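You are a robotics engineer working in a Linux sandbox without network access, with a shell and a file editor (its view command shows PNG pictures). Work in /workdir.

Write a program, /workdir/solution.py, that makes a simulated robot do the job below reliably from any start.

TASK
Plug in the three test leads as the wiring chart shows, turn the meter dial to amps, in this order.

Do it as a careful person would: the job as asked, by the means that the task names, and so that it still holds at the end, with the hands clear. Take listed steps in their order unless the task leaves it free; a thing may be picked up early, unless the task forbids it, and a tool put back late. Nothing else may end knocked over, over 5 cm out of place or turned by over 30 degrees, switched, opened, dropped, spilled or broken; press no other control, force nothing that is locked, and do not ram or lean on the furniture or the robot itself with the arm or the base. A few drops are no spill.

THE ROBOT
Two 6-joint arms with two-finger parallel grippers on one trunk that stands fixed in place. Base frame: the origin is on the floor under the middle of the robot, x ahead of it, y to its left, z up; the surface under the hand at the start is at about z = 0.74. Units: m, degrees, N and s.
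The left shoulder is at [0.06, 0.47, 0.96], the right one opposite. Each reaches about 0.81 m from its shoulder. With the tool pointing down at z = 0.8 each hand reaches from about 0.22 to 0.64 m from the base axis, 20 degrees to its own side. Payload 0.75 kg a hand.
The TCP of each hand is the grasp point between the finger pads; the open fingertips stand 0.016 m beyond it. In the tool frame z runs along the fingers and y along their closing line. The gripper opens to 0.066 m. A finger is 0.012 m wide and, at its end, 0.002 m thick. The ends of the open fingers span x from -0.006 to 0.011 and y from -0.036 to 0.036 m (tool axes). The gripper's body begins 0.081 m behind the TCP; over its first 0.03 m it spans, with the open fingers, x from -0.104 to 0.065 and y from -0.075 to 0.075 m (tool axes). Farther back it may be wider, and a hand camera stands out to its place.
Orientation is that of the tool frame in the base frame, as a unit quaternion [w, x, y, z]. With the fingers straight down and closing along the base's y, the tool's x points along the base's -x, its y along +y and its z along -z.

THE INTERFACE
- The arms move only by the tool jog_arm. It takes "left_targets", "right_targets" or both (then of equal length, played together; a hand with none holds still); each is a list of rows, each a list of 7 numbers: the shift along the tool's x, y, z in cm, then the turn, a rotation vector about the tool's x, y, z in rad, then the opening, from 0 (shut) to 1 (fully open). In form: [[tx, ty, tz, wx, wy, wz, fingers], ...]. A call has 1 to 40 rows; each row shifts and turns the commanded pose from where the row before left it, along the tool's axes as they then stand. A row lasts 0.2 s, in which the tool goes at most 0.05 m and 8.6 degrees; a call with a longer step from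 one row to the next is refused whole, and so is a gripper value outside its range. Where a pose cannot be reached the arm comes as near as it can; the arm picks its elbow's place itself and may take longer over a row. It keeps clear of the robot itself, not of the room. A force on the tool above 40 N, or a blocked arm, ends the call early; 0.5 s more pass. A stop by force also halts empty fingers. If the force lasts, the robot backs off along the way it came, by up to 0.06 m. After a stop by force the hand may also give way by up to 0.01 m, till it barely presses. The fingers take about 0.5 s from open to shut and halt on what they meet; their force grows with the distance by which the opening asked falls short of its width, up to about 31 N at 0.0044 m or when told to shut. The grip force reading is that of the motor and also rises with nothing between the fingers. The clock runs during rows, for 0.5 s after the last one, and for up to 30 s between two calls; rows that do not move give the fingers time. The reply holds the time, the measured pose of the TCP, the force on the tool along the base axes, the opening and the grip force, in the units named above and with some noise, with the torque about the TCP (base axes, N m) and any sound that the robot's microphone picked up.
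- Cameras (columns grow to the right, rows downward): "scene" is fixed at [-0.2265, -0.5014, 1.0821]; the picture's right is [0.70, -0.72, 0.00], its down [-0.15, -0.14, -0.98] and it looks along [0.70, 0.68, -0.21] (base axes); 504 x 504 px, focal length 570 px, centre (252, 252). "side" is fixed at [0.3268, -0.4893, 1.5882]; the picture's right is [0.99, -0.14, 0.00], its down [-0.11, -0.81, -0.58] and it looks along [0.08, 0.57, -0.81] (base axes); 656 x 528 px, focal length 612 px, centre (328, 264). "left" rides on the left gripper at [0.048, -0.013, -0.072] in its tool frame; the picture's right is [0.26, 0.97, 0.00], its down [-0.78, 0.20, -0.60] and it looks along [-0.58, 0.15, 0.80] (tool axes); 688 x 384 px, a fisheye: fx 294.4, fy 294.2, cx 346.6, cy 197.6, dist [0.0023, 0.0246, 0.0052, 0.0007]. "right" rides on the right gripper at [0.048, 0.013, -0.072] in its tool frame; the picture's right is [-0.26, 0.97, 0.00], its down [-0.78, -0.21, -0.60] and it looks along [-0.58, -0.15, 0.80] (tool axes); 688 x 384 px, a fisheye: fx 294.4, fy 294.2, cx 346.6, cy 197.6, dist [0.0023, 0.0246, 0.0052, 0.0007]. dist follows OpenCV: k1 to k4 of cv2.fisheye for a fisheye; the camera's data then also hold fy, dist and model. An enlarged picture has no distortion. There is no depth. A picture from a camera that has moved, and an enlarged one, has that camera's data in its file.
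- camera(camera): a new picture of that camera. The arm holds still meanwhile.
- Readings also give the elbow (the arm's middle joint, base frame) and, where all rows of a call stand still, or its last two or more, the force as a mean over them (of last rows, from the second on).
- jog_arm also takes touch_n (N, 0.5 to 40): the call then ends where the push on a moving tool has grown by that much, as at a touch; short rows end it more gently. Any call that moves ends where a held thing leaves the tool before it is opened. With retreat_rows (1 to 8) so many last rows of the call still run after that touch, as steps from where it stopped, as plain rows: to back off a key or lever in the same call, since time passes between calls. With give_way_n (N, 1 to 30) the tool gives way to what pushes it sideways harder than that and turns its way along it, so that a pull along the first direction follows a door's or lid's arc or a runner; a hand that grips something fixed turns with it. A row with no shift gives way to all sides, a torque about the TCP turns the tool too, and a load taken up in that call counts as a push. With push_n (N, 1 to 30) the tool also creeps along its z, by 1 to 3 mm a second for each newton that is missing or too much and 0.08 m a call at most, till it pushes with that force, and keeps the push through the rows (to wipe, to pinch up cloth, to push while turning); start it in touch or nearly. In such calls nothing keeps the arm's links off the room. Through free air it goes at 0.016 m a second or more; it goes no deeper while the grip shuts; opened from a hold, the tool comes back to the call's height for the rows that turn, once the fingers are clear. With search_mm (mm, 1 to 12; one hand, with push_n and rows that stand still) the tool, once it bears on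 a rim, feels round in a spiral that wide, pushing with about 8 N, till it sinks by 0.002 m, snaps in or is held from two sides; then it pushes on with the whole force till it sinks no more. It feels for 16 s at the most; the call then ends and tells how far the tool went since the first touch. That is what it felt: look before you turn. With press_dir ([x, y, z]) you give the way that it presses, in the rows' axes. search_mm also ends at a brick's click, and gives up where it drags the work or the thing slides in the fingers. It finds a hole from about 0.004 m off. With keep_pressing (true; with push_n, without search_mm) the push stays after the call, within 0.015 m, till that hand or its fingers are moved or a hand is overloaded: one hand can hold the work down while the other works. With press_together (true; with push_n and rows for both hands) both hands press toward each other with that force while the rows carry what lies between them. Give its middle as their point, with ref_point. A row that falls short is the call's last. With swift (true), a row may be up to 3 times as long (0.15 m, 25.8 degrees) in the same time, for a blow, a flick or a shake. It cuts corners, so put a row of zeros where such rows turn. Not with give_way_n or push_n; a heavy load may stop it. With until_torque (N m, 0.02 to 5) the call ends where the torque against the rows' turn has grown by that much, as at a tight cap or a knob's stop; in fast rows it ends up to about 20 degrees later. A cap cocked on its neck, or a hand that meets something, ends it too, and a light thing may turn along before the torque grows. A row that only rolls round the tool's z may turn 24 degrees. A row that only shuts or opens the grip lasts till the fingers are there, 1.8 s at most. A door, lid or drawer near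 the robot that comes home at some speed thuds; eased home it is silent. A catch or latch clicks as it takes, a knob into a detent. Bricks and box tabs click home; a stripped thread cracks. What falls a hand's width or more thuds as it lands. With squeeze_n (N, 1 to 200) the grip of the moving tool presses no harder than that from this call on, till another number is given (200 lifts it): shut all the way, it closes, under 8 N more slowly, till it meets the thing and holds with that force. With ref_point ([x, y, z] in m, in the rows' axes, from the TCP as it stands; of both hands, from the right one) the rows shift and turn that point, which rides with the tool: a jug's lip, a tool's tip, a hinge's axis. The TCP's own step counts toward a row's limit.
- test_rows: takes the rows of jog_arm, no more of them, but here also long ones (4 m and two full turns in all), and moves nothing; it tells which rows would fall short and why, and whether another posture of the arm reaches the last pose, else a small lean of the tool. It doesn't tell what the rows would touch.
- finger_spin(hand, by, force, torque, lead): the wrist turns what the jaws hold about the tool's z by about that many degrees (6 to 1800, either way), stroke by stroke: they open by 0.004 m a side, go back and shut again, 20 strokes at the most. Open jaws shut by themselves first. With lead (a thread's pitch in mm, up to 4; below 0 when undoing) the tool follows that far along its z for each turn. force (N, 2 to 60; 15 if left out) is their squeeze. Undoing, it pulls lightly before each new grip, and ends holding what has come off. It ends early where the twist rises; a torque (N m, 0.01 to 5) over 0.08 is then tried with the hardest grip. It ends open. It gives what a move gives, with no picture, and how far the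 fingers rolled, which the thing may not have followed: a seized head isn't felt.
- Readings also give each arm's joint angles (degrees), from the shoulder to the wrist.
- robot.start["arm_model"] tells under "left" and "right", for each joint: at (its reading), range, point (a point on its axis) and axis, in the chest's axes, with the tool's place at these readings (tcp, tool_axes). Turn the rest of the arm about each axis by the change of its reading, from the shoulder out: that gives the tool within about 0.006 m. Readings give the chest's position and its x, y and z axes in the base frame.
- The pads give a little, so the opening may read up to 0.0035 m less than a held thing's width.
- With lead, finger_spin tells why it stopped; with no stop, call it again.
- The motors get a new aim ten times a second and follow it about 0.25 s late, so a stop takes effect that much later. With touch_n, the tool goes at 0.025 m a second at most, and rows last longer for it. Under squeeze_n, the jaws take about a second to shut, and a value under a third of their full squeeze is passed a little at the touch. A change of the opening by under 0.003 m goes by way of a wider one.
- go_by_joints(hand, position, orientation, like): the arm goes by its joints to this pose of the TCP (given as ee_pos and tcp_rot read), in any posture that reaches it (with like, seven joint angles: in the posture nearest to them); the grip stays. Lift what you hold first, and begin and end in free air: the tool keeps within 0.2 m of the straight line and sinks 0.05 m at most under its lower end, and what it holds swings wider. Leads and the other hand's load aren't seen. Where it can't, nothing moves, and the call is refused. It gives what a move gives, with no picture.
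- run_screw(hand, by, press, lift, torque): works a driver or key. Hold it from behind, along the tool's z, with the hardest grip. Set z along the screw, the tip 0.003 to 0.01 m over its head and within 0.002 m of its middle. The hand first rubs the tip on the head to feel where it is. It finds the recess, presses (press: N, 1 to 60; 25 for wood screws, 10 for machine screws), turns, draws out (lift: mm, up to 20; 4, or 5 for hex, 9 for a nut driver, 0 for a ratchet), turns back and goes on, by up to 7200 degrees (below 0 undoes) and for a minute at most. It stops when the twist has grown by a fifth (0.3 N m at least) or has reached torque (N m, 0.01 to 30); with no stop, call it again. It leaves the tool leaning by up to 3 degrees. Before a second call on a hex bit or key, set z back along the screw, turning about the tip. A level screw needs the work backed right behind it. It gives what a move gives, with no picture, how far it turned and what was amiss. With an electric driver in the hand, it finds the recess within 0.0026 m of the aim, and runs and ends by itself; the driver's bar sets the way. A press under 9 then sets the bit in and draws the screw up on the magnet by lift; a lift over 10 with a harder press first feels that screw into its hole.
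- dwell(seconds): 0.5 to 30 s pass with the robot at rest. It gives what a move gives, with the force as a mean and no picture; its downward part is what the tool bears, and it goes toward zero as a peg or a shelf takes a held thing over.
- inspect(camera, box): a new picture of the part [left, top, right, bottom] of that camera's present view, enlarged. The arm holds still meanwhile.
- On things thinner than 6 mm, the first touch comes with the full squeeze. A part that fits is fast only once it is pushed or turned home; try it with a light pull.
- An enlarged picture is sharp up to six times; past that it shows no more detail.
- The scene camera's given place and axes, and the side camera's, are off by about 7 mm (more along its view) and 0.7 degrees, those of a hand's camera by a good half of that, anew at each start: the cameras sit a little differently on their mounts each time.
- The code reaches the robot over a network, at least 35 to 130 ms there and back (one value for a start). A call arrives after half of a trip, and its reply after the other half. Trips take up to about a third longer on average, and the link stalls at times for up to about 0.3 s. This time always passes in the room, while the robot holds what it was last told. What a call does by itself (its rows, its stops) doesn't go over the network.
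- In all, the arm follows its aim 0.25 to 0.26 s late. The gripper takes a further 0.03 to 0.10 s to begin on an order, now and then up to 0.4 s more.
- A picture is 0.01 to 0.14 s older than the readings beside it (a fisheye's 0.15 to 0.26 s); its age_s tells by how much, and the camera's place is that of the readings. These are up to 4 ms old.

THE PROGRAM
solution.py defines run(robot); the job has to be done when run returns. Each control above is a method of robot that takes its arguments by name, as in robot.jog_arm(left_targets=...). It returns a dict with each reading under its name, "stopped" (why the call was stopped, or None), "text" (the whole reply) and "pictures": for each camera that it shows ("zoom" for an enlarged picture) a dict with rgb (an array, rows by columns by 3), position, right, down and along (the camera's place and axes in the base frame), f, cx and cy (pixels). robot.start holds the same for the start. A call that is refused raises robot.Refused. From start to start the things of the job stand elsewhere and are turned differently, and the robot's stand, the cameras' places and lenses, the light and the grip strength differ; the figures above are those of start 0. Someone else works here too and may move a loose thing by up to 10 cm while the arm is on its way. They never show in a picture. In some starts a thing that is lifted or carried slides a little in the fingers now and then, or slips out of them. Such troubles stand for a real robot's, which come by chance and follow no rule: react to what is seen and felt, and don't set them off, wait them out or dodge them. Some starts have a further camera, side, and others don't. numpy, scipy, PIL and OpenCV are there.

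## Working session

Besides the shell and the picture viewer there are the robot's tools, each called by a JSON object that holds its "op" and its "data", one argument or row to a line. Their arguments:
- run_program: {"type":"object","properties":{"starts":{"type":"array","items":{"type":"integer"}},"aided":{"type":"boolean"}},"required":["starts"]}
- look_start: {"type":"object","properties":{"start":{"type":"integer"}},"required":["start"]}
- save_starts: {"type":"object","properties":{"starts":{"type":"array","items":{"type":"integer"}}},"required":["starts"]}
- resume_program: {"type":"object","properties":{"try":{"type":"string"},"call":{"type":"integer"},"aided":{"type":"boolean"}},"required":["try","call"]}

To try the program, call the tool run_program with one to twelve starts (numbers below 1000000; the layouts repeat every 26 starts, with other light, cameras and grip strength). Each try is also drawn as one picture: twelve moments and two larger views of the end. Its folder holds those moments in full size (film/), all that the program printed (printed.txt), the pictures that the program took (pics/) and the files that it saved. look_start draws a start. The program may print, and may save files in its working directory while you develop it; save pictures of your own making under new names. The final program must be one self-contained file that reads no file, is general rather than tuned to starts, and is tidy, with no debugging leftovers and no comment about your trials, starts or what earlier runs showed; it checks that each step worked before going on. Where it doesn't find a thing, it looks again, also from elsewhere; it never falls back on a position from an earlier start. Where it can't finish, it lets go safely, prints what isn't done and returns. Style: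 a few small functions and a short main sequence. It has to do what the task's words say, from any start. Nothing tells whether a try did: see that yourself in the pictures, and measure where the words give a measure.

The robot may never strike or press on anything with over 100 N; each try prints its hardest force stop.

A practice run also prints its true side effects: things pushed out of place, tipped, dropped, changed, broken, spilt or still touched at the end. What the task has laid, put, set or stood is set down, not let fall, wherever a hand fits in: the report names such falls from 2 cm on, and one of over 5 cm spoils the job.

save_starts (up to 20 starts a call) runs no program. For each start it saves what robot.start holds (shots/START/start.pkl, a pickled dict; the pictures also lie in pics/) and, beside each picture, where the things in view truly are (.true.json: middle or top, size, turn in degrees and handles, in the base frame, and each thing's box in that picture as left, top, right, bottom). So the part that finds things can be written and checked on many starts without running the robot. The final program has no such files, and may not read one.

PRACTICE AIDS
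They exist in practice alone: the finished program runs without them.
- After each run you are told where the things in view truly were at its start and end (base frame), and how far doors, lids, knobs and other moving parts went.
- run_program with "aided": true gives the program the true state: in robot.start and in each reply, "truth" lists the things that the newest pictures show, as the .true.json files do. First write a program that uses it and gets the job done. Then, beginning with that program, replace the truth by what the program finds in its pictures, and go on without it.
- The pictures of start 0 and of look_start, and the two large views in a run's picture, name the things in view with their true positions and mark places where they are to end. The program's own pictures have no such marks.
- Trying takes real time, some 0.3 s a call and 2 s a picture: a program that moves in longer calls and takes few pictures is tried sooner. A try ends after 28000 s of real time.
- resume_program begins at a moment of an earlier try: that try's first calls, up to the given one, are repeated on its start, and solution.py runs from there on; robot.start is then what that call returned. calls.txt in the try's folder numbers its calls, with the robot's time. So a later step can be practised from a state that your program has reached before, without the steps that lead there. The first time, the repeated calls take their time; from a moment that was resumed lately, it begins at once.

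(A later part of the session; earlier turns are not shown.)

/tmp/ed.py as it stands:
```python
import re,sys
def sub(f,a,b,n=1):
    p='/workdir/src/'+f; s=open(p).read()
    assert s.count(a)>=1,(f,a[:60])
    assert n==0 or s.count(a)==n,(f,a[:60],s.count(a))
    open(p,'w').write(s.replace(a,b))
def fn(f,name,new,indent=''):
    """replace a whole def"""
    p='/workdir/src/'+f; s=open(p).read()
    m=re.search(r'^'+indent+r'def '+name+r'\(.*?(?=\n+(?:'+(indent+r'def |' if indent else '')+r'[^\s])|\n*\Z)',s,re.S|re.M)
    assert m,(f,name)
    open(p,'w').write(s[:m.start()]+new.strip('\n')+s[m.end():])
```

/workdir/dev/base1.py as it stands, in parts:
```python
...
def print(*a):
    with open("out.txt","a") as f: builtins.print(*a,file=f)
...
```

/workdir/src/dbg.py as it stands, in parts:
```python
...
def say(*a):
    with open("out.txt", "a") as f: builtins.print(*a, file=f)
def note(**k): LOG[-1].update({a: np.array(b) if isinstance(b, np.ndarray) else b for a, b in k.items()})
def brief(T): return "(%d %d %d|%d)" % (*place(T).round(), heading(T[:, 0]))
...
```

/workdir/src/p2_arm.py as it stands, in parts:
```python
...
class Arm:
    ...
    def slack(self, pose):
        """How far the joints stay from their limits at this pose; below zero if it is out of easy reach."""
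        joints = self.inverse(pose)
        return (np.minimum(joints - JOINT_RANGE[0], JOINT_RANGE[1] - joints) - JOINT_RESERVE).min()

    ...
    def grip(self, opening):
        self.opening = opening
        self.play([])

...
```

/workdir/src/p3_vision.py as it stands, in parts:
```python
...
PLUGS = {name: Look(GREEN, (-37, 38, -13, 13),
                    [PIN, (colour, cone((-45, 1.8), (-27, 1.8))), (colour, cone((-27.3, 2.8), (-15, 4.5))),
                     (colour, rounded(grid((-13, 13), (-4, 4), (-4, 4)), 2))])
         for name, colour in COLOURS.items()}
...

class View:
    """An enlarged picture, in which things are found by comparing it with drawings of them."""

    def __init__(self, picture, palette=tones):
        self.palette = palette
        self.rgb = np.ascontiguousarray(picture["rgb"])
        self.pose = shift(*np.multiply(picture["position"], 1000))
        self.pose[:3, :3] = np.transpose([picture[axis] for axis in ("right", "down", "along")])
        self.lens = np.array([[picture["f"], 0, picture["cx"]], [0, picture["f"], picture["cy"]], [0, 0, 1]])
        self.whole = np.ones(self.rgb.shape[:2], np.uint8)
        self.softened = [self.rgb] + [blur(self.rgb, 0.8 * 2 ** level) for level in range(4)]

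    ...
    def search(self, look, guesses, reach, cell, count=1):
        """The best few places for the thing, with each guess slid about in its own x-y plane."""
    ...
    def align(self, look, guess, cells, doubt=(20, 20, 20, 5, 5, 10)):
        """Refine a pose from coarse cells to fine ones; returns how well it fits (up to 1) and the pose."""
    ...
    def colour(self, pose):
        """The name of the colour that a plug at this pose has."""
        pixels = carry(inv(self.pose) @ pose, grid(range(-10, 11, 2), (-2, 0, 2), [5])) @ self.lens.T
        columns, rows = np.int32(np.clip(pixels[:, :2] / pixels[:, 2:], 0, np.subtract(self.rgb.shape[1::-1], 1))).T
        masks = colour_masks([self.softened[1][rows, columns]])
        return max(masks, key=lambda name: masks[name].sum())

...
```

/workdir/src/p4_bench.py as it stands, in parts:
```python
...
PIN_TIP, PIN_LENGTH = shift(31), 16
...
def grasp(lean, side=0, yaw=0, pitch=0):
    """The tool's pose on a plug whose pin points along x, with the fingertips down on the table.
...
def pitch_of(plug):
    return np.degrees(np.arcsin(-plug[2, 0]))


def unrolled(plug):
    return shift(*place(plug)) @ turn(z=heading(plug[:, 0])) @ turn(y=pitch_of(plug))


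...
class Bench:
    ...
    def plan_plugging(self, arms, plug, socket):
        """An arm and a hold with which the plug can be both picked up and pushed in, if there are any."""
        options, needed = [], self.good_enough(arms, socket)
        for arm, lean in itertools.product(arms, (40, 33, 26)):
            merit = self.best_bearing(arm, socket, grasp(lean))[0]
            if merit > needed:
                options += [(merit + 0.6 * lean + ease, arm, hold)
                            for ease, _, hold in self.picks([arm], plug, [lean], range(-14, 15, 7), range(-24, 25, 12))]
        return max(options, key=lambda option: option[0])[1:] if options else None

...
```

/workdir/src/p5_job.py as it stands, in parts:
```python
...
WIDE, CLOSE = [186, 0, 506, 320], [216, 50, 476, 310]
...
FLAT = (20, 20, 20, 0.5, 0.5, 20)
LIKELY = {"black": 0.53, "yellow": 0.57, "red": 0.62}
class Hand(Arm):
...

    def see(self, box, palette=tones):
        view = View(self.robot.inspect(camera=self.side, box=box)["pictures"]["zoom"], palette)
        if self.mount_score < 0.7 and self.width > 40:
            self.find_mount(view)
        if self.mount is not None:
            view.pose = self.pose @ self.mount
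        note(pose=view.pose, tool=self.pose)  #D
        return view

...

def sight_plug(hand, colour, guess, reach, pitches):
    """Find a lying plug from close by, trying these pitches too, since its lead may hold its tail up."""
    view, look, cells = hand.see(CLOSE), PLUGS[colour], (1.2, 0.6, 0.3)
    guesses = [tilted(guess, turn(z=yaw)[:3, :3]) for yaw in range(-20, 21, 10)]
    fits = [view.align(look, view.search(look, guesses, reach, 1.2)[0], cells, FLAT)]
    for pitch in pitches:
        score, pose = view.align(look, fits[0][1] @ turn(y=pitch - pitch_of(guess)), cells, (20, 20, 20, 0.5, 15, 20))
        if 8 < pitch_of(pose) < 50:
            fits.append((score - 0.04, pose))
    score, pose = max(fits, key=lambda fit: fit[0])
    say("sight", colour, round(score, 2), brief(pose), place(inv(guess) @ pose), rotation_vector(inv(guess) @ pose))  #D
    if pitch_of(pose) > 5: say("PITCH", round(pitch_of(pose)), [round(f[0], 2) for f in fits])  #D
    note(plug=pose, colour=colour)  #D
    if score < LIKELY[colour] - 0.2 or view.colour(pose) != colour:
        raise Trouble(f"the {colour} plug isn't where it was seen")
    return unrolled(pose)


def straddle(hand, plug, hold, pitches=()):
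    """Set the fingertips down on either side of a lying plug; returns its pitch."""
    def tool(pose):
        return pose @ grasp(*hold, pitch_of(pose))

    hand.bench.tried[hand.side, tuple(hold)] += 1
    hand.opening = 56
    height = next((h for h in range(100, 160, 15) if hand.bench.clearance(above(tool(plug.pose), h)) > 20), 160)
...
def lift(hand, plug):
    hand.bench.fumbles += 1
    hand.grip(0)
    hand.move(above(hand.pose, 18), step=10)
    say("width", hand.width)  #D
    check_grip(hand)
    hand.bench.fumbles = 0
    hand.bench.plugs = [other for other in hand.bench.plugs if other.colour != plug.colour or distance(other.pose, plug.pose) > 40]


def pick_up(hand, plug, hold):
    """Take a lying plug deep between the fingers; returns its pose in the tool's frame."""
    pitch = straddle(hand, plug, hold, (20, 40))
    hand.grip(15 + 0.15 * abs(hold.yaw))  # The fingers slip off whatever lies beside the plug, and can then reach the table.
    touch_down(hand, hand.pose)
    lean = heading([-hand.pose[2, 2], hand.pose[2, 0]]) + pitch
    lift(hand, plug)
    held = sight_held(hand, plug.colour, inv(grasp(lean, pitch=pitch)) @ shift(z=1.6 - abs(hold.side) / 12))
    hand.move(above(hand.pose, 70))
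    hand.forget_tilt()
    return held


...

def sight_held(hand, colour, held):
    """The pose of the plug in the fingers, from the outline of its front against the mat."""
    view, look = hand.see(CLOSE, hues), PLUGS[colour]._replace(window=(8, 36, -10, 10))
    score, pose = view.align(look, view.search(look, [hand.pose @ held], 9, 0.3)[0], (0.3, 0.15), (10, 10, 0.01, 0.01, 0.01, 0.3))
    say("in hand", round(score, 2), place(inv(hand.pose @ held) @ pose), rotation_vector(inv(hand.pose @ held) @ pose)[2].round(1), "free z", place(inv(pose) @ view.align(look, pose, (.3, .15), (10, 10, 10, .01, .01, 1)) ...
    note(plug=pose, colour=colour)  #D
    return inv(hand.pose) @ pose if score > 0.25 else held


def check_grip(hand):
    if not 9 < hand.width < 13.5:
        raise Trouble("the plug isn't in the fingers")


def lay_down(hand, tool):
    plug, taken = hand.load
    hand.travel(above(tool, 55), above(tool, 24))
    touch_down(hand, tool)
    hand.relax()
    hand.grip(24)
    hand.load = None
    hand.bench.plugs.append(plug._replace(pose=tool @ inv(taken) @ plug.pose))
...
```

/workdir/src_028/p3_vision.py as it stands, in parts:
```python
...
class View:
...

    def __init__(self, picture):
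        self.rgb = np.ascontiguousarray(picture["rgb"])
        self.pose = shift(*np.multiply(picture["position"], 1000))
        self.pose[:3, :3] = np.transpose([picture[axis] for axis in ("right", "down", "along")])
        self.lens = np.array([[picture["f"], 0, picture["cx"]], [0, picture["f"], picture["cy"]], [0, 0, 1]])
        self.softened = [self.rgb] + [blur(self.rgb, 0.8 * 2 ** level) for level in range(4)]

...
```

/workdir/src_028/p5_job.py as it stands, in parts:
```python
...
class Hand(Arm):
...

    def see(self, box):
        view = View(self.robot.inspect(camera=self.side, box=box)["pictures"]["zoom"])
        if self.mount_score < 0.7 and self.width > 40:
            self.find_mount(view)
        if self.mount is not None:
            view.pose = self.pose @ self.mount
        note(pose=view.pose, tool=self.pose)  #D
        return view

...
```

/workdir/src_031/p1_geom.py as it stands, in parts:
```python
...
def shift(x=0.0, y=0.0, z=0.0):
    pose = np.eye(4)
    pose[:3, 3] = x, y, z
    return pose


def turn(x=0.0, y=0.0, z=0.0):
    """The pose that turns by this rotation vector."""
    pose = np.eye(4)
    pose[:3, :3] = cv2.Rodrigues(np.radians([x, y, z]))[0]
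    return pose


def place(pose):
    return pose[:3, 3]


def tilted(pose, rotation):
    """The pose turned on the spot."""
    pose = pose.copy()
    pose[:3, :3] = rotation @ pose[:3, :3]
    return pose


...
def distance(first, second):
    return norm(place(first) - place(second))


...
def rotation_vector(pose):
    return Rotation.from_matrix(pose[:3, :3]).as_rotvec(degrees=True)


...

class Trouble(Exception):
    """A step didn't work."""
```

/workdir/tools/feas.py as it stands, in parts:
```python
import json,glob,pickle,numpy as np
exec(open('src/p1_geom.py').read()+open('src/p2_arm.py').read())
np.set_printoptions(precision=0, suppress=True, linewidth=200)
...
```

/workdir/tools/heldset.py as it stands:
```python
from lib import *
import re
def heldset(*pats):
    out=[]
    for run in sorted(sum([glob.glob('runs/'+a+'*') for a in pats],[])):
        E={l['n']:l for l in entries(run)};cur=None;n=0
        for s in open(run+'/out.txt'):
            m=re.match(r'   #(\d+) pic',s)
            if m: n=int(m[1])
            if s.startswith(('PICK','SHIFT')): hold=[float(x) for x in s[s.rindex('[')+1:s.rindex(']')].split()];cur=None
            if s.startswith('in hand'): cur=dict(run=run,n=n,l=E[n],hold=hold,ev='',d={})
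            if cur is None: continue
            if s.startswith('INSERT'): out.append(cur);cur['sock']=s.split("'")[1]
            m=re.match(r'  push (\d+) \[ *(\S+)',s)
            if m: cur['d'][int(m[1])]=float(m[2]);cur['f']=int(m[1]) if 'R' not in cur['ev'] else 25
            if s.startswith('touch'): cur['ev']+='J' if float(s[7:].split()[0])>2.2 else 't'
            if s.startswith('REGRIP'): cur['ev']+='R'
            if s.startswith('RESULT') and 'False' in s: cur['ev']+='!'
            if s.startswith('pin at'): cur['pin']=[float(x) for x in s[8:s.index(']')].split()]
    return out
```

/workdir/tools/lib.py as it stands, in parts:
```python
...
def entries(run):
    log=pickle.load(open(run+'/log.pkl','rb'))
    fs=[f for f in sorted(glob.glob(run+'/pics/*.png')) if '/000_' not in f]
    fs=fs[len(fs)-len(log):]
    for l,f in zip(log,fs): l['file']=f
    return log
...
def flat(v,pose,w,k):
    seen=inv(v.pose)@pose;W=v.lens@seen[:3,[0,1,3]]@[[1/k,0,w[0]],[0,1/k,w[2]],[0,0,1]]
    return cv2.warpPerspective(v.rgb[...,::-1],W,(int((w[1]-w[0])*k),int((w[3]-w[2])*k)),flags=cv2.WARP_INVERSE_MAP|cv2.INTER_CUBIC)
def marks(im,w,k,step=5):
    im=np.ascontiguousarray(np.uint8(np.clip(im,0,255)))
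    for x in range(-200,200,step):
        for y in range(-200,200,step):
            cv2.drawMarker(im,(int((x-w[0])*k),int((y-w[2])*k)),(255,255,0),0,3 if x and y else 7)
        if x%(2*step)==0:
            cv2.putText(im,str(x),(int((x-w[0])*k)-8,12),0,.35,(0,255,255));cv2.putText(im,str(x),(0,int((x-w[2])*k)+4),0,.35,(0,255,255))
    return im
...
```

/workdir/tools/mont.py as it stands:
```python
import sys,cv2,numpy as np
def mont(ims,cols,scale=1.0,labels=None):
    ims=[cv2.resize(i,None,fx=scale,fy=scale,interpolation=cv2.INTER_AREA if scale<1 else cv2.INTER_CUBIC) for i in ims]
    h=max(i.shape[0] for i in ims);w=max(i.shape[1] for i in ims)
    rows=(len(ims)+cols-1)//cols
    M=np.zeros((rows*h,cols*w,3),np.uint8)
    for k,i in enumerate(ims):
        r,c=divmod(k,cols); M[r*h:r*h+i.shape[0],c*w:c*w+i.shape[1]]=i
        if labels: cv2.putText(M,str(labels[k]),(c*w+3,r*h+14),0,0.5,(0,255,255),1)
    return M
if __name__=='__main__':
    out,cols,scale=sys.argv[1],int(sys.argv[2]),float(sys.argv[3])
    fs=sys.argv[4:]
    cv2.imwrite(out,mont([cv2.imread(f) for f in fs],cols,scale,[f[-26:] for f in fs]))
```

```bash
cd /workdir && cat > /tmp/e1.py <<'E'
from ed import *
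f='p5_job.py'
fn(f,'sight_plug','''
def sight_plug(hand, colour, guess, reach, pitches):
    """Find a lying plug from close by; its lead may have rolled it onto an edge, or may hold its tail up."""
    view, look, cells = hand.see(CLOSE), PLUGS[colour], (1.2, 0.6, 0.3)
    guesses = [tilted(guess, turn(z=yaw)[:3, :3]) for yaw in range(-20, 21, 10)]
    score, plain = view.align(look, view.search(look, guesses, reach, 1.2)[0], cells, FLAT)
    fits = [(score, plain), view.align(look, plain @ turn(x=45), cells, FLAT)]
    for pitch in pitches:
        score, pose = view.align(look, plain @ turn(y=pitch - pitch_of(guess)), cells, (20, 20, 20, 0.5, 15, 20))
        if 12 < pitch_of(pose) < 50 and distance(pose, plain) < 12:
            fits.append((score - 0.04, pose @ turn(y=-6)))  # The shadow under a raised tail makes it look steeper.
    score, pose = best_fit(fits)
    say("sight", colour, round(score, 2), brief(pose), place(inv(guess) @ pose), rotation_vector(inv(guess) @ pose))  #D
    if pitch_of(pose) > 5: say("PITCH", round(pitch_of(pose)), [round(float(f[0]), 2) for f in fits])  #D
    note(plug=pose, colour=colour)  #D
    if score < LIKELY[colour] - 0.2 or view.colour(pose) != colour:
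        raise Trouble(f"the {colour} plug isn't where it was seen")
    return unrolled(pose)
''')
sub(f,'''        return pose @ grasp(*hold, pitch_of(pose))

    hand.bench.tried[hand.side, tuple(hold)] += 1
''','''        if hand.slack(pose @ grasp(*hold)) < -8:
            raise Trouble(f"the {plug.colour} plug can't be reached as it lies")
        return pose @ grasp(*hold, pitch_of(pose))

    hand.bench.tried[hand.side, tuple(hold)] += 1
    hand.bench.fumbles += 1
''')
sub(f,'''    hand.bench.fumbles += 1
    hand.grip(0)
''','''    hand.grip(0)
''')
sub(f," # The shadow under a raised tail makes it look steeper."," # Such a fit overrates the pitch.")
sub('p3_vision.py','''class View:''','''def best_fit(fits):
    return max(fits, key=lambda fit: fit[0])


class View:''')
sub('p4_bench.py','''return max(options, key=lambda option: option[0])[1:] if options else None''','''return best_fit(options)[1:] if options else None''')
sub('p4_bench.py','''return max(options, key=lambda option: option[0])[1:]''','''return best_fit(options)[1:]''')
E
cd /tmp && python3 e1.py; cd /workdir; cat > tools/slide.py <<'E'
from lib import *
import re
from heldset import heldset
for h in heldset(*sys.argv[1:]):
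    l=h['l'];held=inv(l['tool'])@l['plug'];c=l['colour']
    later=[m for m in entries(h['run']) if m['n']>l['n']][:2]
    out=[]
    for m in [l]+later:
        if m is not l and 'face' not in m: break
        v=view(m);v.pose=m['pose'];look=PLUGS[c]._replace(window=(-30,36,-10,10))
        g=m['tool']@held
        s,P=v.align(look,v.search(look,[g],7,.5)[0],(.5,.25),(10,10,.01,.01,.01,.3))
        d=place(inv(g)@P); out.append('%.2f %5.1f %5.1f'%(s,d[0],d[1]))
    print(h['run'][5:],h['n'],c[:3],h['sock'][:3],' | '.join(out),h['ev'])
E
python3 tools/slide.py 034 035
```

```text
034_start26 34 bla sup 0.44  -0.0  -0.1 | 0.43   0.1  -0.0 | 0.44   0.1  -0.1 
034_start26 90 bla jig 0.33  -0.0  -0.2 | 0.22  -4.8  -1.0 | 0.23  -0.4  -0.7 
034_start26 135 yel jig 0.48   0.1   0.0 | 0.26   0.3  -0.3 | 0.27   0.4  -0.3 
034_start26 180 yel met 0.43   0.2   0.8 | 0.21   0.6   0.9 | 0.27   0.8   0.5 
034_start26 224 red sup 0.51   0.0   0.0 | 0.58   0.0  -0.2 | 0.63   0.1  -0.1 
034_start26 269 red met 0.51   0.1  -0.0 | 0.31  -0.2  -0.2 | 0.37  -0.1   0.4 
034_start28 24 bla sup 0.43   0.1   0.0 | 0.38   0.0   0.1 | 0.36   0.0   0.1 
034_start28 99 bla jig 0.38   0.0  -0.2 | 0.20   3.2  -1.0 | 0.21   2.2  -0.9 ttt
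034_start28 268 yel jig 0.27   0.0   0.4 | 0.16  -1.0   1.3 | 0.15  -6.8   3.1 RRR!
034_start28 340 yel met 0.29   0.1  -0.2 | 0.19  -7.3  -1.2 | 0.19  -0.1  -0.9 
034_start33 27 bla sup 0.34  -0.0  -0.0 | 0.41  -0.1   0.0 | 0.33  -0.0   0.0 R
034_start33 86 bla jig 0.34   0.2   0.1 | 0.20   0.1  -0.0 | 0.18   0.2  -0.1 
034_start33 128 yel jig 0.40  -0.0   0.1 | 0.12   5.3  -1.0 | 0.15   0.1  -0.7 
034_start33 199 yel met 0.53  -0.1  -0.3 | 0.24  -0.3  -0.7 | 0.30  -0.3  -0.1 
034_start33 242 red sup 0.44  -0.0   0.0 | 0.49  -0.0   0.0 | 0.41  -0.0   0.0 
034_start33 287 red met 0.52   0.0   0.1 | 0.30  -0.2  -0.0 | 0.32  -0.2   0.5 t
034_start35 28 bla sup 0.34  -0.0  -0.1 | 0.36  -0.0  -0.1 | 0.35  -0.0  -0.2 R
034_start35 85 bla jig 0.40   0.0   0.3 | 0.21   1.9  -0.8 | 0.19   2.4  -0.8 t
034_start35 166 yel jig 0.44   0.0   0.5 | 0.21  -0.1   0.5 | 0.23  -0.0   0.4 R
034_start35 220 yel met 0.38  -0.0   0.1 | 0.23   0.0   0.1 | 0.19   0.1  -0.0 
034_start35 263 red sup 0.54   0.1  -0.0 | 0.56  -0.0  -0.0 | 0.54  -0.0  -0.0 
034_start35 309 red met 0.61   0.0   0.2 | 0.38  -0.1   0.2 | 0.41  -0.0   0.3 
034_start41 24 bla sup 0.48   0.1   0.1 | 0.54   0.1  -0.2 | 0.45   1.7   0.1 R
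034_start41 85 bla jig 0.48   0.2  -0.2 | 0.27   1.6  -0.4 | 0.32   0.2  -0.7 
034_start41 128 yel jig 0.53   0.1   0.0 | 0.27   0.6  -0.1 | 0.26   0.7  -0.1 
034_start41 172 yel met 0.42   0.1   0.2 | 0.21  -0.1   0.1 | 0.30  -0.1   0.2 ttt
034_start41 259 red sup 0.53   0.1  -0.1 | 0.60  -0.0  -0.2 | 0.54  -0.0  -0.2 
034_start41 305 red met 0.61   0.1   0.2 | 0.30  -0.1   0.6 | 0.41  -0.1   0.1 
034_start51 57 bla sup 0.49   0.1   0.2 | 0.53   0.1   0.1 | 0.49   0.1   0.1 
034_start51 99 bla jig 0.52   0.1  -0.1 | 0.34   0.2   0.2 | 0.32   0.2   0.2 
034_start51 262 yel jig 0.28   0.0   0.4 | 0.18  -0.2   0.2 | 0.18  -0.3  -0.4 tttttt!
034_start51 434 yel jig 0.57   0.1   0.1 | 0.36   0.6   0.0 | 0.40   0.2   0.1 tt
034_start51 527 yel met 0.40  -3.8   0.4 | 0.19  -5.7   0.4 | 0.26  -5.7   1.1 t
034_start51 584 red sup 0.52   0.1  -0.1 | 0.65   0.1  -0.1 | 0.61   0.1  -0.0 
034_start51 632 red met 0.54   0.0  -0.5 | 0.36  -0.1  -0.6 | 0.38  -0.1  -0.4 
035_start36 28 bla jig 0.45   0.0  -0.6 | 0.22   1.4  -0.4 | 0.26   2.7  -0.5 
035_start36 69 bla sup 0.37   0.0   0.0 | 0.34   0.0   0.1 | 0.33   0.0   0.0 
035_start36 144 yel met 0.61  -0.0   0.1 | 0.33  -0.1   0.3 | 0.40  -0.1   0.3 
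035_start36 189 yel jig 0.52  -0.0   0.1 | 0.27  -0.0   0.0 | 0.26   0.0   0.0 
035_start36 229 red sup 0.51   0.1   0.0 | 0.57  -0.0  -0.2 | 0.54  -0.0  -0.2 
035_start36 275 red met 0.58   0.1   0.2 | 0.41  -0.1   0.1 | 0.46  -0.0   0.2 
035_start39 28 bla sup 0.33   0.0  -0.5 | 0.31   2.6  -0.2 | 0.29   2.7  -0.4 
035_start39 74 bla jig 0.40   1.1  -0.8 | 0.24   0.0  -0.1 | 0.23   0.6  -0.2 t
035_start39 131 yel jig 0.50   0.1  -0.1 | 0.23  -0.2   0.4 | 0.20   0.8  -0.2 
035_start39 176 yel met 0.50   0.0   0.1 | 0.29  -0.2  -0.2 | 0.27  -0.2  -0.2 
035_start39 222 red sup 0.59   0.1  -0.0 | 0.61  -0.0  -0.2 | 0.53  -0.0  -0.1 
035_start39 266 red met 0.60   0.0  -0.0 | 0.33  -0.1  -0.2 | 0.38  -0.1  -0.1 
035_start49 27 bla sup 0.39   0.1   0.1 | 0.47   0.1   0.1 | 0.42   0.1   0.1 R
035_start49 85 bla jig 0.41   0.0   0.1 | 0.31  -2.5   0.0 | 0.32  -2.2   0.1 tt
035_start49 189 yel jig 0.34  -0.0   0.1 | 0.17  -0.2  -0.3 | 0.17   5.6  -0.4 JJttR
035_start49 350 yel met 0.50   0.0   0.1 | 0.22  -0.1  -0.1 | 0.33  -0.1   0.0 
035_start49 391 red sup 0.61   0.1   0.1 | 0.58  -0.0  -0.0 | 0.56  -0.0  -0.0 R
035_start49 446 red met 0.53   0.1   0.1 | 0.33  -0.0   0.1 | 0.40   0.0   0.3 
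035_start54 23 bla sup 0.39  -0.0  -0.1 | 0.33  -0.1   0.0 | 0.28  -0.0  -0.0 
035_start54 93 bla jig 0.39   0.2  -0.0 | 0.27   0.4  -0.8 | 0.22   2.3  -0.9 
035_start54 165 yel met 0.32  -0.0  -0.4 | 0.16  -0.2  -1.0 | 0.19  -0.2  -0.9 JtJttJ!
035_start54 313 yel jig 0.44   0.0   0.0 | 0.20  -0.2   0.8 | 0.20   1.1   0.5 
035_start54 394 yel met 0.58   0.0  -0.4 | 0.23  -0.2  -0.3 | 0.28  -0.1  -0.0 
035_start54 477 red sup 0.49   0.0  -0.1 | 0.58  -0.2  -0.3 | 0.52  -0.1  -0.2 
035_start54 523 red met 0.54   0.0   0.4 | 0.24   0.1   0.8 | 0.31   0.2   0.6 
035_start61 26 bla sup 0.37  -0.1  -0.1 | 0.41  -0.1  -0.1 | 0.34  -0.0  -0.1 Jtttt
035_start61 138 bla jig 0.47  -0.0   0.4 | 0.27   1.7   0.0 | 0.28   1.6   0.3 
035_start61 211 yel met 0.40  -0.0   0.0 | 0.23  -0.1  -0.1 | 0.26  -0.1   0.6 
035_start61 254 yel jig 0.38   0.1   0.7 | 0.23  -0.1   0.8 | 0.17   0.6  -0.2 
035_start61 298 red sup 0.60   0.1  -0.3 | 0.67  -0.0  -0.2 | 0.59  -0.0  -0.2 R
035_start61 356 red met 0.55   0.1   0.6 | 0.30  -0.2   0.0 | 0.35  -0.1   0.1 
035_start77 54 bla sup 0.34  -0.0  -0.1 | 0.35   0.1   0.1 | 0.38   0.1  -0.0 
035_start77 96 bla jig 0.41   0.4   0.1 | 0.21   0.6   1.4 | 0.19   0.6   1.4 t
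```

```bash
cd /workdir && cat > tools/slide2.py <<'E'
from lib import *
rows=[]
for a in sys.argv[1:]:
    r,n=a.split(':');run=glob.glob('runs/'+r+'*')[0];E=[m for m in entries(run) if m['n']>=int(n)][:3]
    held=inv(E[0]['tool'])@E[0]['plug'];row=[]
    for m in E:
        v=view(m);v.pose=m['pose'];w=(-35,37,-12,12)
        row.append(marks(flat(v,m['tool']@held,w,7)*1.8,w,7))
    rows.append(np.hstack(row))
cv2.imwrite('v/o.png',np.vstack(rows))
E
python3 tools/slide2.py 035_start39:28 035_start49:85 034_start41:24 034_start28:99 035_start61:26 035_start61:138
```

```text
(no output)
```

View /workdir/v/o.png

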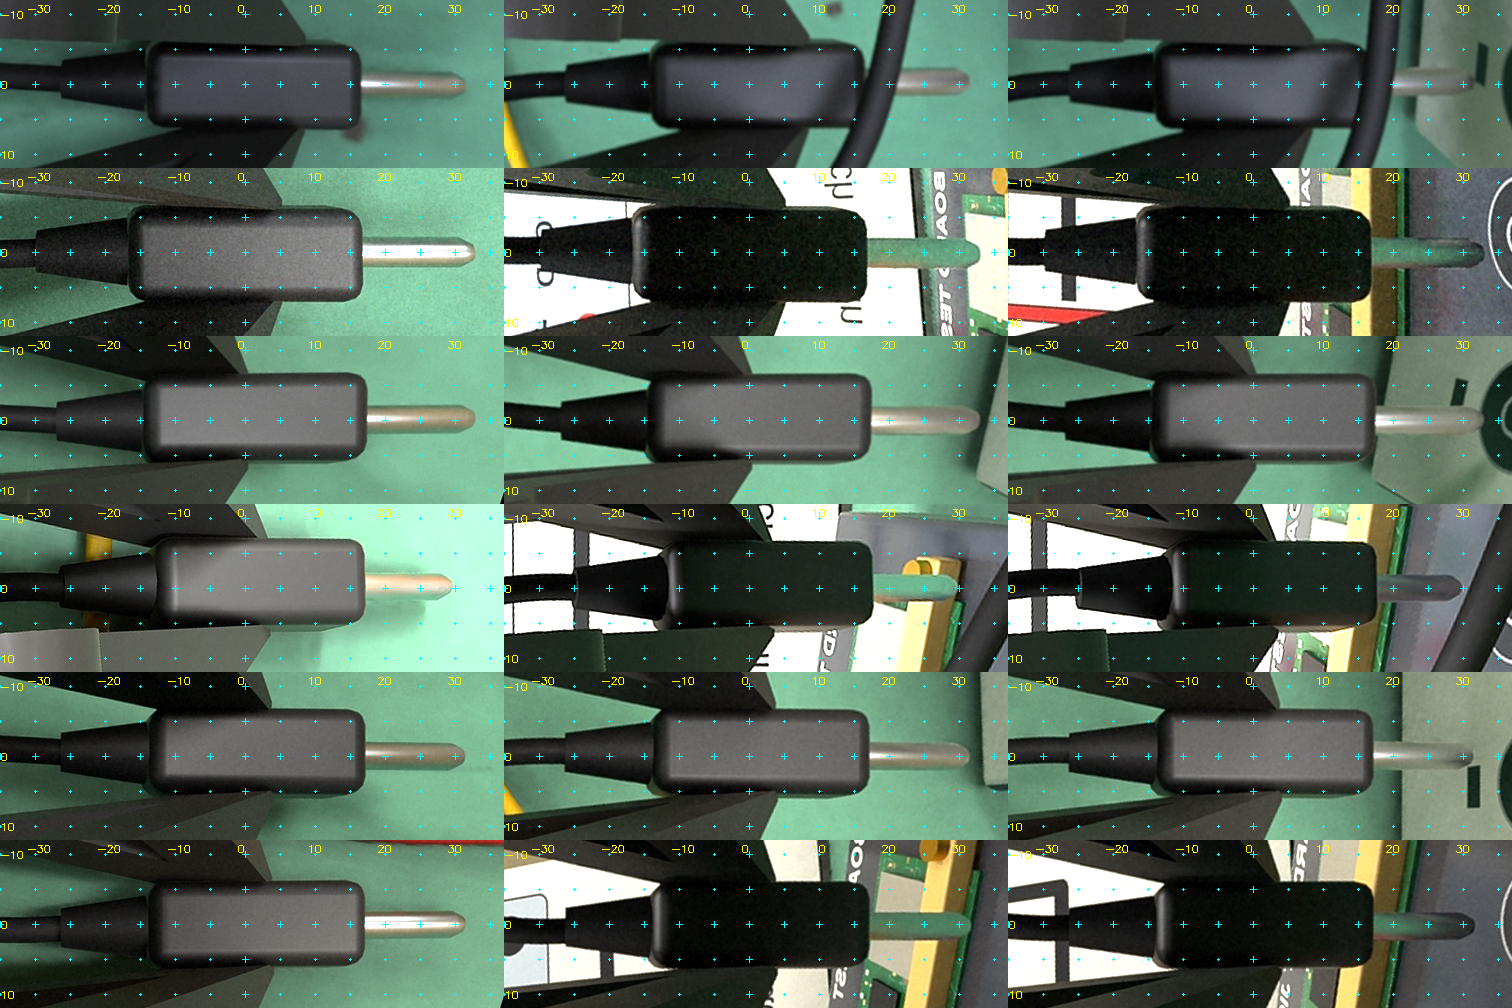

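```bash
cd /workdir && cat > /tmp/e2.py <<'E'
from ed import *
f='p5_job.py'
fn(f,'sight_held','''
def sight_held(hand, colour, held):
    """The pose of the plug in the fingers: its pitch from the whole of it, its place from its front against the mat."""
    def front(guess):
        view.palette, look = hues, PLUGS[colour]._replace(window=(8, 36, -10, 10))
        score, pose = view.align(look, view.search(look, [guess], 9, 0.3)[0], (0.3, 0.15), (10, 10, 0.01, 0.01, 0.01, 0.3))
        return pose if score > 0.25 else guess

    view = hand.see(CLOSE)
    rough = front(hand.pose @ held)
    view.palette, whole = tones, PLUGS[colour]._replace(window=(-30, 36, -10, 10))
    change = inv(rough) @ best_fit(view.align(whole, rough @ turn(y=pitch), (0.6, 0.3, 0.15), (10, 10, 10, 0.01, 15, 1))
                                   for pitch in (-10, 0, 15))[1]
    pitch = discounted(rotation_vector(change)[1], 3)
    rise = np.clip(discounted(change[2, 3] + 2, 2), pitch / 3 - 3, pitch / 3 + 3)
    eye = place(inv(rough) @ view.pose)
    pose = front(rough @ shift(*eye * rise / eye[2]) @ turn(y=pitch))
    say("in hand", place(inv(hand.pose @ held) @ rough), "pitch", round(pitch, 1), "rise", round(rise, 1), "raw", rotation_vector(change)[1].round(1), change[2, 3].round(1))  #D
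    note(plug=pose, colour=colour)  #D
    return inv(hand.pose) @ pose
''')
sub('p1_geom.py','''class Trouble''','''def discounted(value, noise):
    """A measured value, drawn towards zero where it is no greater than the noise."""
    return value ** 3 / (value ** 2 + noise ** 2)


class Trouble''')
sub(f,'''    def see(self, box, palette=tones):
        view = View(self.robot.inspect(camera=self.side, box=box)["pictures"]["zoom"], palette)''','''    def see(self, box):
        view = View(self.robot.inspect(camera=self.side, box=box)["pictures"]["zoom"])''')
sub('p3_vision.py','''    def __init__(self, picture, palette=tones):
        self.palette = palette''','''    def __init__(self, picture):
        self.palette = tones''')
E
cd /tmp && python3 e2.py; cd /workdir; cat > tools/held3.py <<'E'
from lib import *
import lib
from heldset import heldset
out=[]
lib.say=lambda *a: out.append(a); lib.note=lambda **k:0
class H: pass
for h in heldset(*sys.argv[1:]):
    l=h['l'];held=inv(l['tool'])@l['plug'];c=l['colour']
    hd=H();hd.pose=l['tool'];v=view(l);v.pose=l['pose'];hd.see=lambda b:v
    t=time.time();new=sight_held(hd,c,held)
    print(h['run'][5:],h['n'],c[:3],h['sock'][:3],*out[-1][2:],'tip',place(inv(held@PIN_TIP)@new@PIN_TIP),'true',h.get('pin'),h['ev'],h.get('f'))
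print(time.time()-t)
E
python3 tools/held3.py 034 035
```

```text
034_start26 34 bla sup pitch 0.0 rise -0.0 raw 0.0 -2.2 tip [ 0. -0. -0.] true [15.4, 0.8, 1.8]  15
034_start26 90 bla jig pitch 1.6 rise -0.0 raw 3.1 -2.6 tip [ 0.  -1.  -0.9] true [15.9, 0.1, -1.0]  19
034_start26 135 yel jig pitch 1.1 rise 0.0 raw 2.6 -1.8 tip [ 0.  -0.  -0.6] true [14.5, 0.8, -1.8]  21
034_start26 180 yel met pitch 3.0 rise -1.2 raw 4.4 -4.2 tip [-0.1  0.5 -2.8] true None  15
034_start26 224 red sup pitch 0.0 rise 0.0 raw 0.6 -1.6 tip [ 0.  -0.1  0. ] true [15.8, 0.7, 2.8]  15
034_start26 269 red met pitch 2.0 rise -0.0 raw 3.5 -2.0 tip [-0.   0.2 -1.1] true [14.7, -0.4, 1.2]  3
034_start28 24 bla sup pitch 0.0 rise 0.2 raw 0.1 -1.0 tip [-0.1  0.   0.2] true [15.8, -0.1, 0.1]  13
034_start28 99 bla jig pitch 2.6 rise -0.3 raw 4.0 -3.2 tip [ 0.2 -0.1 -1.7] true [14.3, 0.8, 2.1] ttt 21
034_start28 268 yel jig pitch 23.1 rise 8.8 raw 23.5 7.2 tip [-4.4 -0.1 -3.6] true [29.7, 5.6, 1.1] RRR! 25
034_start28 340 yel met pitch -2.5 rise -1.7 raw -3.9 -4.6 tip [ 0.4 -0.1 -0.3] true [16.0, -0.8, 1.4]  19
034_start33 27 bla sup pitch 0.3 rise -2.9 raw 1.5 -9.6 tip [ 1.4 -0.7 -3.1] true [17.1, 0.1, -5.1] R 25
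034_start33 86 bla jig pitch 4.4 rise -1.5 raw 5.6 -5.6 tip [ 1.1 -0.7 -4. ] true [14.9, -0.1, -0.0]  11
034_start33 128 yel jig pitch -0.9 rise -0.0 raw -2.4 -2.3 tip [-0.   0.1  0.5] true None  11
034_start33 199 yel met pitch 0.5 rise -0.1 raw 1.8 -2.7 tip [-0.   0.1 -0.3] true [15.6, 0.4, 1.6]  15
034_start33 242 red sup pitch -1.0 rise -0.1 raw -2.4 -2.7 tip [0.  0.  0.4] true [15.1, 0.1, 0.2]  13
034_start33 287 red met pitch -1.4 rise -0.1 raw -2.9 -2.8 tip [-0.  -0.   0.7] true [15.3, -0.4, 1.3] t 11
034_start35 28 bla sup pitch -0.9 rise 0.0 raw -2.3 -1.9 tip [0.  0.1 0.5] true [19.6, 0.6, -4.4] R 25
034_start35 85 bla jig pitch 0.2 rise 0.0 raw 1.3 -1.8 tip [ 0.  -0.  -0.1] true [15.8, -0.3, 0.1] t 13
034_start35 166 yel jig pitch 18.8 rise 7.1 raw 19.3 5.6 tip [-3.2 -0.8 -2.9] true [19.6, 0.5, -1.4] R 25
034_start35 220 yel met pitch 8.2 rise 0.2 raw 9.1 -0.9 tip [-0.5  0.5 -4.2] true None  15
034_start35 263 red sup pitch 0.5 rise 0.0 raw 1.8 -1.9 tip [-0.  -0.1 -0.3] true [16.5, 0.2, 0.4]  23
034_start35 309 red met pitch 0.8 rise 0.0 raw 2.3 -1.8 tip [ 0.   0.  -0.4] true [15.5, -0.2, 1.5]  11
034_start41 24 bla sup pitch -3.1 rise 0.0 raw -4.5 -1.5 tip [-0.1  0.2  1.7] true [21.4, -0.0, -9.1] R 25
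034_start41 85 bla jig pitch 0.1 rise 0.0 raw 1.1 -1.8 tip [-0.  -0.  -0.1] true [15.8, -1.1, -0.4]  17
034_start41 128 yel jig pitch -0.0 rise 0.0 raw -0.7 -1.9 tip [-0.  0.  0.] true [15.1, -0.2, -2.2]  19
034_start41 172 yel met pitch 3.0 rise 0.1 raw 4.4 -1.2 tip [-0.1  0.1 -1.5] true [15.4, 0.0, 3.0] ttt 15
034_start41 259 red sup pitch -0.1 rise 0.0 raw -1.1 -2.0 tip [-0.   0.1  0.1] true [15.1, 0.5, 1.9]  15
034_start41 305 red met pitch 0.0 rise 0.0 raw 0.6 -1.5 tip [-0.  0.  0.] true [15.2, -0.1, -0.3]  5
034_start51 57 bla sup pitch -0.8 rise 0.0 raw -2.3 -1.5 tip [ 0.  -0.1  0.5] true [15.5, -0.1, 0.4]  15
034_start51 99 bla jig pitch -0.0 rise 0.1 raw -0.4 -1.3 tip [-0.  -0.   0.1] true [16.1, -0.8, -0.2]  17
034_start51 262 yel jig pitch 18.2 rise 5.6 raw 18.7 4.1 tip [-2.7 -0.7 -4.1] true [2.7, 0.4, -7.2] tttttt! 11
034_start51 434 yel jig pitch 1.0 rise 0.4 raw 2.5 -0.7 tip [-0.1 -0.1 -0.2] true [15.8, -0.4, -1.7] tt 19
034_start51 527 yel met pitch 0.4 rise -0.9 raw 1.6 -3.9 tip [-5.4  0.7 -1.1] true [17.6, -0.1, 3.2] t 13
034_start51 584 red sup pitch 0.0 rise -0.0 raw 0.8 -2.1 tip [-0. -0. -0.] true [15.9, -0.1, -1.2]  19
034_start51 632 red met pitch -0.3 rise 0.0 raw -1.5 -1.7 tip [-0.  -0.   0.2] true [15.0, -0.0, 0.5]  11
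035_start36 28 bla jig pitch -0.0 rise 0.0 raw -0.4 -1.8 tip [-0.1  0.1  0. ] true [14.4, 0.8, -0.3]  11
035_start36 69 bla sup pitch -0.6 rise -0.1 raw -2.0 -2.6 tip [-0.  -0.   0.3] true [14.7, 0.6, 1.7]  15
035_start36 144 yel met pitch -6.3 rise 0.4 raw -7.4 -0.7 tip [-0.5 -0.5  3.8] true [17.0, 1.6, -1.3]  21
035_start36 189 yel jig pitch 0.6 rise -0.0 raw 2.0 -2.4 tip [-0.  -0.1 -0.3] true [15.6, -0.3, 1.2]  13
035_start36 229 red sup pitch 0.2 rise 0.0 raw 1.3 -1.8 tip [ 0.  -0.  -0.1] true [15.0, 0.2, 1.3]  15
035_start36 275 red met pitch 0.3 rise 0.0 raw 1.5 -1.6 tip [ 0.   0.  -0.1] true [15.4, -0.5, 1.4]  9
035_start39 28 bla sup pitch -2.3 rise -0.2 raw -3.8 -3.0 tip [0.1 0.3 1.1] true [15.2, 0.2, 1.6]  19
035_start39 74 bla jig pitch -3.6 rise -0.0 raw -4.9 -2.3 tip [-0.1 -0.3  1.9] true [16.1, 0.1, 0.3] t 13
035_start39 131 yel jig pitch -0.3 rise 0.0 raw -1.4 -1.9 tip [-0.  -0.1  0.1] true [15.8, -0.3, 0.4]  17
035_start39 176 yel met pitch -2.7 rise -0.0 raw -4.1 -2.1 tip [-0.1 -0.2  1.5] true [15.9, 0.4, 1.3]  15
035_start39 222 red sup pitch -0.1 rise 0.0 raw -1.0 -1.7 tip [0.  0.  0.1] true [15.2, 0.3, 0.6]  15
035_start39 266 red met pitch -0.9 rise -0.1 raw -2.3 -2.8 tip [0.  0.  0.4] true [15.6, 0.2, 1.3]  15
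035_start49 27 bla sup pitch -4.6 rise 0.1 raw -5.8 -1.3 tip [-0.2  0.3  2.6] true [16.5, 0.1, -4.0] R 25
035_start49 85 bla jig pitch -0.2 rise 2.9 raw -1.2 4.9 tip [-1.2 -0.6  3. ] true [18.2, 0.9, -6.7] tt 17
035_start49 189 yel jig pitch -5.3 rise -3.8 raw -6.4 -6.6 tip [ 1.5  0.7 -0.9] true [15.8, -0.3, 0.5] JJttR 25
035_start49 350 yel met pitch -0.0 rise 0.0 raw -0.5 -1.9 tip [0. 0. 0.] true [15.7, -0.1, 0.9]  13
035_start49 391 red sup pitch -3.7 rise 0.1 raw -5.1 -1.3 tip [-0.1  0.2  2.1] true [16.5, -0.2, -3.8] R 25
035_start49 446 red met pitch -0.0 rise -0.0 raw -0.6 -2.2 tip [-0. -0.  0.] true [15.2, -0.9, 1.2]  7
035_start54 23 bla sup pitch -1.0 rise -0.0 raw -2.5 -2.6 tip [-0.1  0.1  0.5] true [15.0, 1.0, 1.2]  15
035_start54 93 bla jig pitch 0.5 rise -0.0 raw 1.8 -2.1 tip [ 0.1 -0.1 -0.3] true [15.4, -0.8, 2.3]  15
035_start54 165 yel met pitch -4.7 rise -4.5 raw -6.0 -7.2 tip [ 2.  -0.8 -1.9] true [7.4, 1.0, -10.2] JtJttJ! 11
035_start54 313 yel jig pitch -0.8 rise -0.2 raw -2.3 -2.9 tip [ 0.1 -0.2  0.3] true None  19
035_start54 394 yel met pitch 0.0 rise -0.0 raw 0.2 -2.3 tip [ 0. -0. -0.] true [16.2, 0.5, 2.7]  15
035_start54 477 red sup pitch -1.3 rise -0.0 raw -2.7 -2.3 tip [-0.   0.1  0.7] true [14.3, 0.3, 0.7]  15
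035_start54 523 red met pitch 1.9 rise -0.7 raw 3.3 -3.7 tip [ 0.2  0.2 -1.7] true [15.2, -0.5, 1.3]  15
035_start61 26 bla sup pitch 0.0 rise -0.6 raw 0.2 -3.5 tip [ 0.2  0.  -0.6] true [15.2, 1.1, 4.3] Jtttt 15
035_start61 138 bla jig pitch 0.0 rise -0.1 raw 0.6 -2.9 tip [ 0.1  0.  -0.2] true [15.1, 0.0, 0.6]  11
035_start61 211 yel met pitch -0.3 rise -0.7 raw -1.6 -3.7 tip [ 0.3  0.  -0.6] true [15.5, -0.5, -0.1]  11
035_start61 254 yel jig pitch -0.0 rise -1.2 raw -0.6 -4.2 tip [ 0.3  0.3 -1.2] true None  19
035_start61 298 red sup pitch 0.6 rise 0.0 raw 1.9 -2.0 tip [ 0.   0.3 -0.3] true [19.2, 0.3, -3.7] R 25
035_start61 356 red met pitch 0.1 rise -0.0 raw 0.9 -2.2 tip [-0.  -0.1 -0. ] true [15.4, -0.8, 1.4]  9
035_start77 54 bla sup pitch -0.1 rise -1.6 raw -1.0 -4.5 tip [ 0.7 -0.2 -1.5] true [14.5, 0.6, 2.8]  15
035_start77 96 bla jig pitch 0.2 rise 0.0 raw 1.2 -1.6 tip [ 0.   0.  -0.1] true [14.8, -0.4, 1.6] t 9
0.7308626174926758
```

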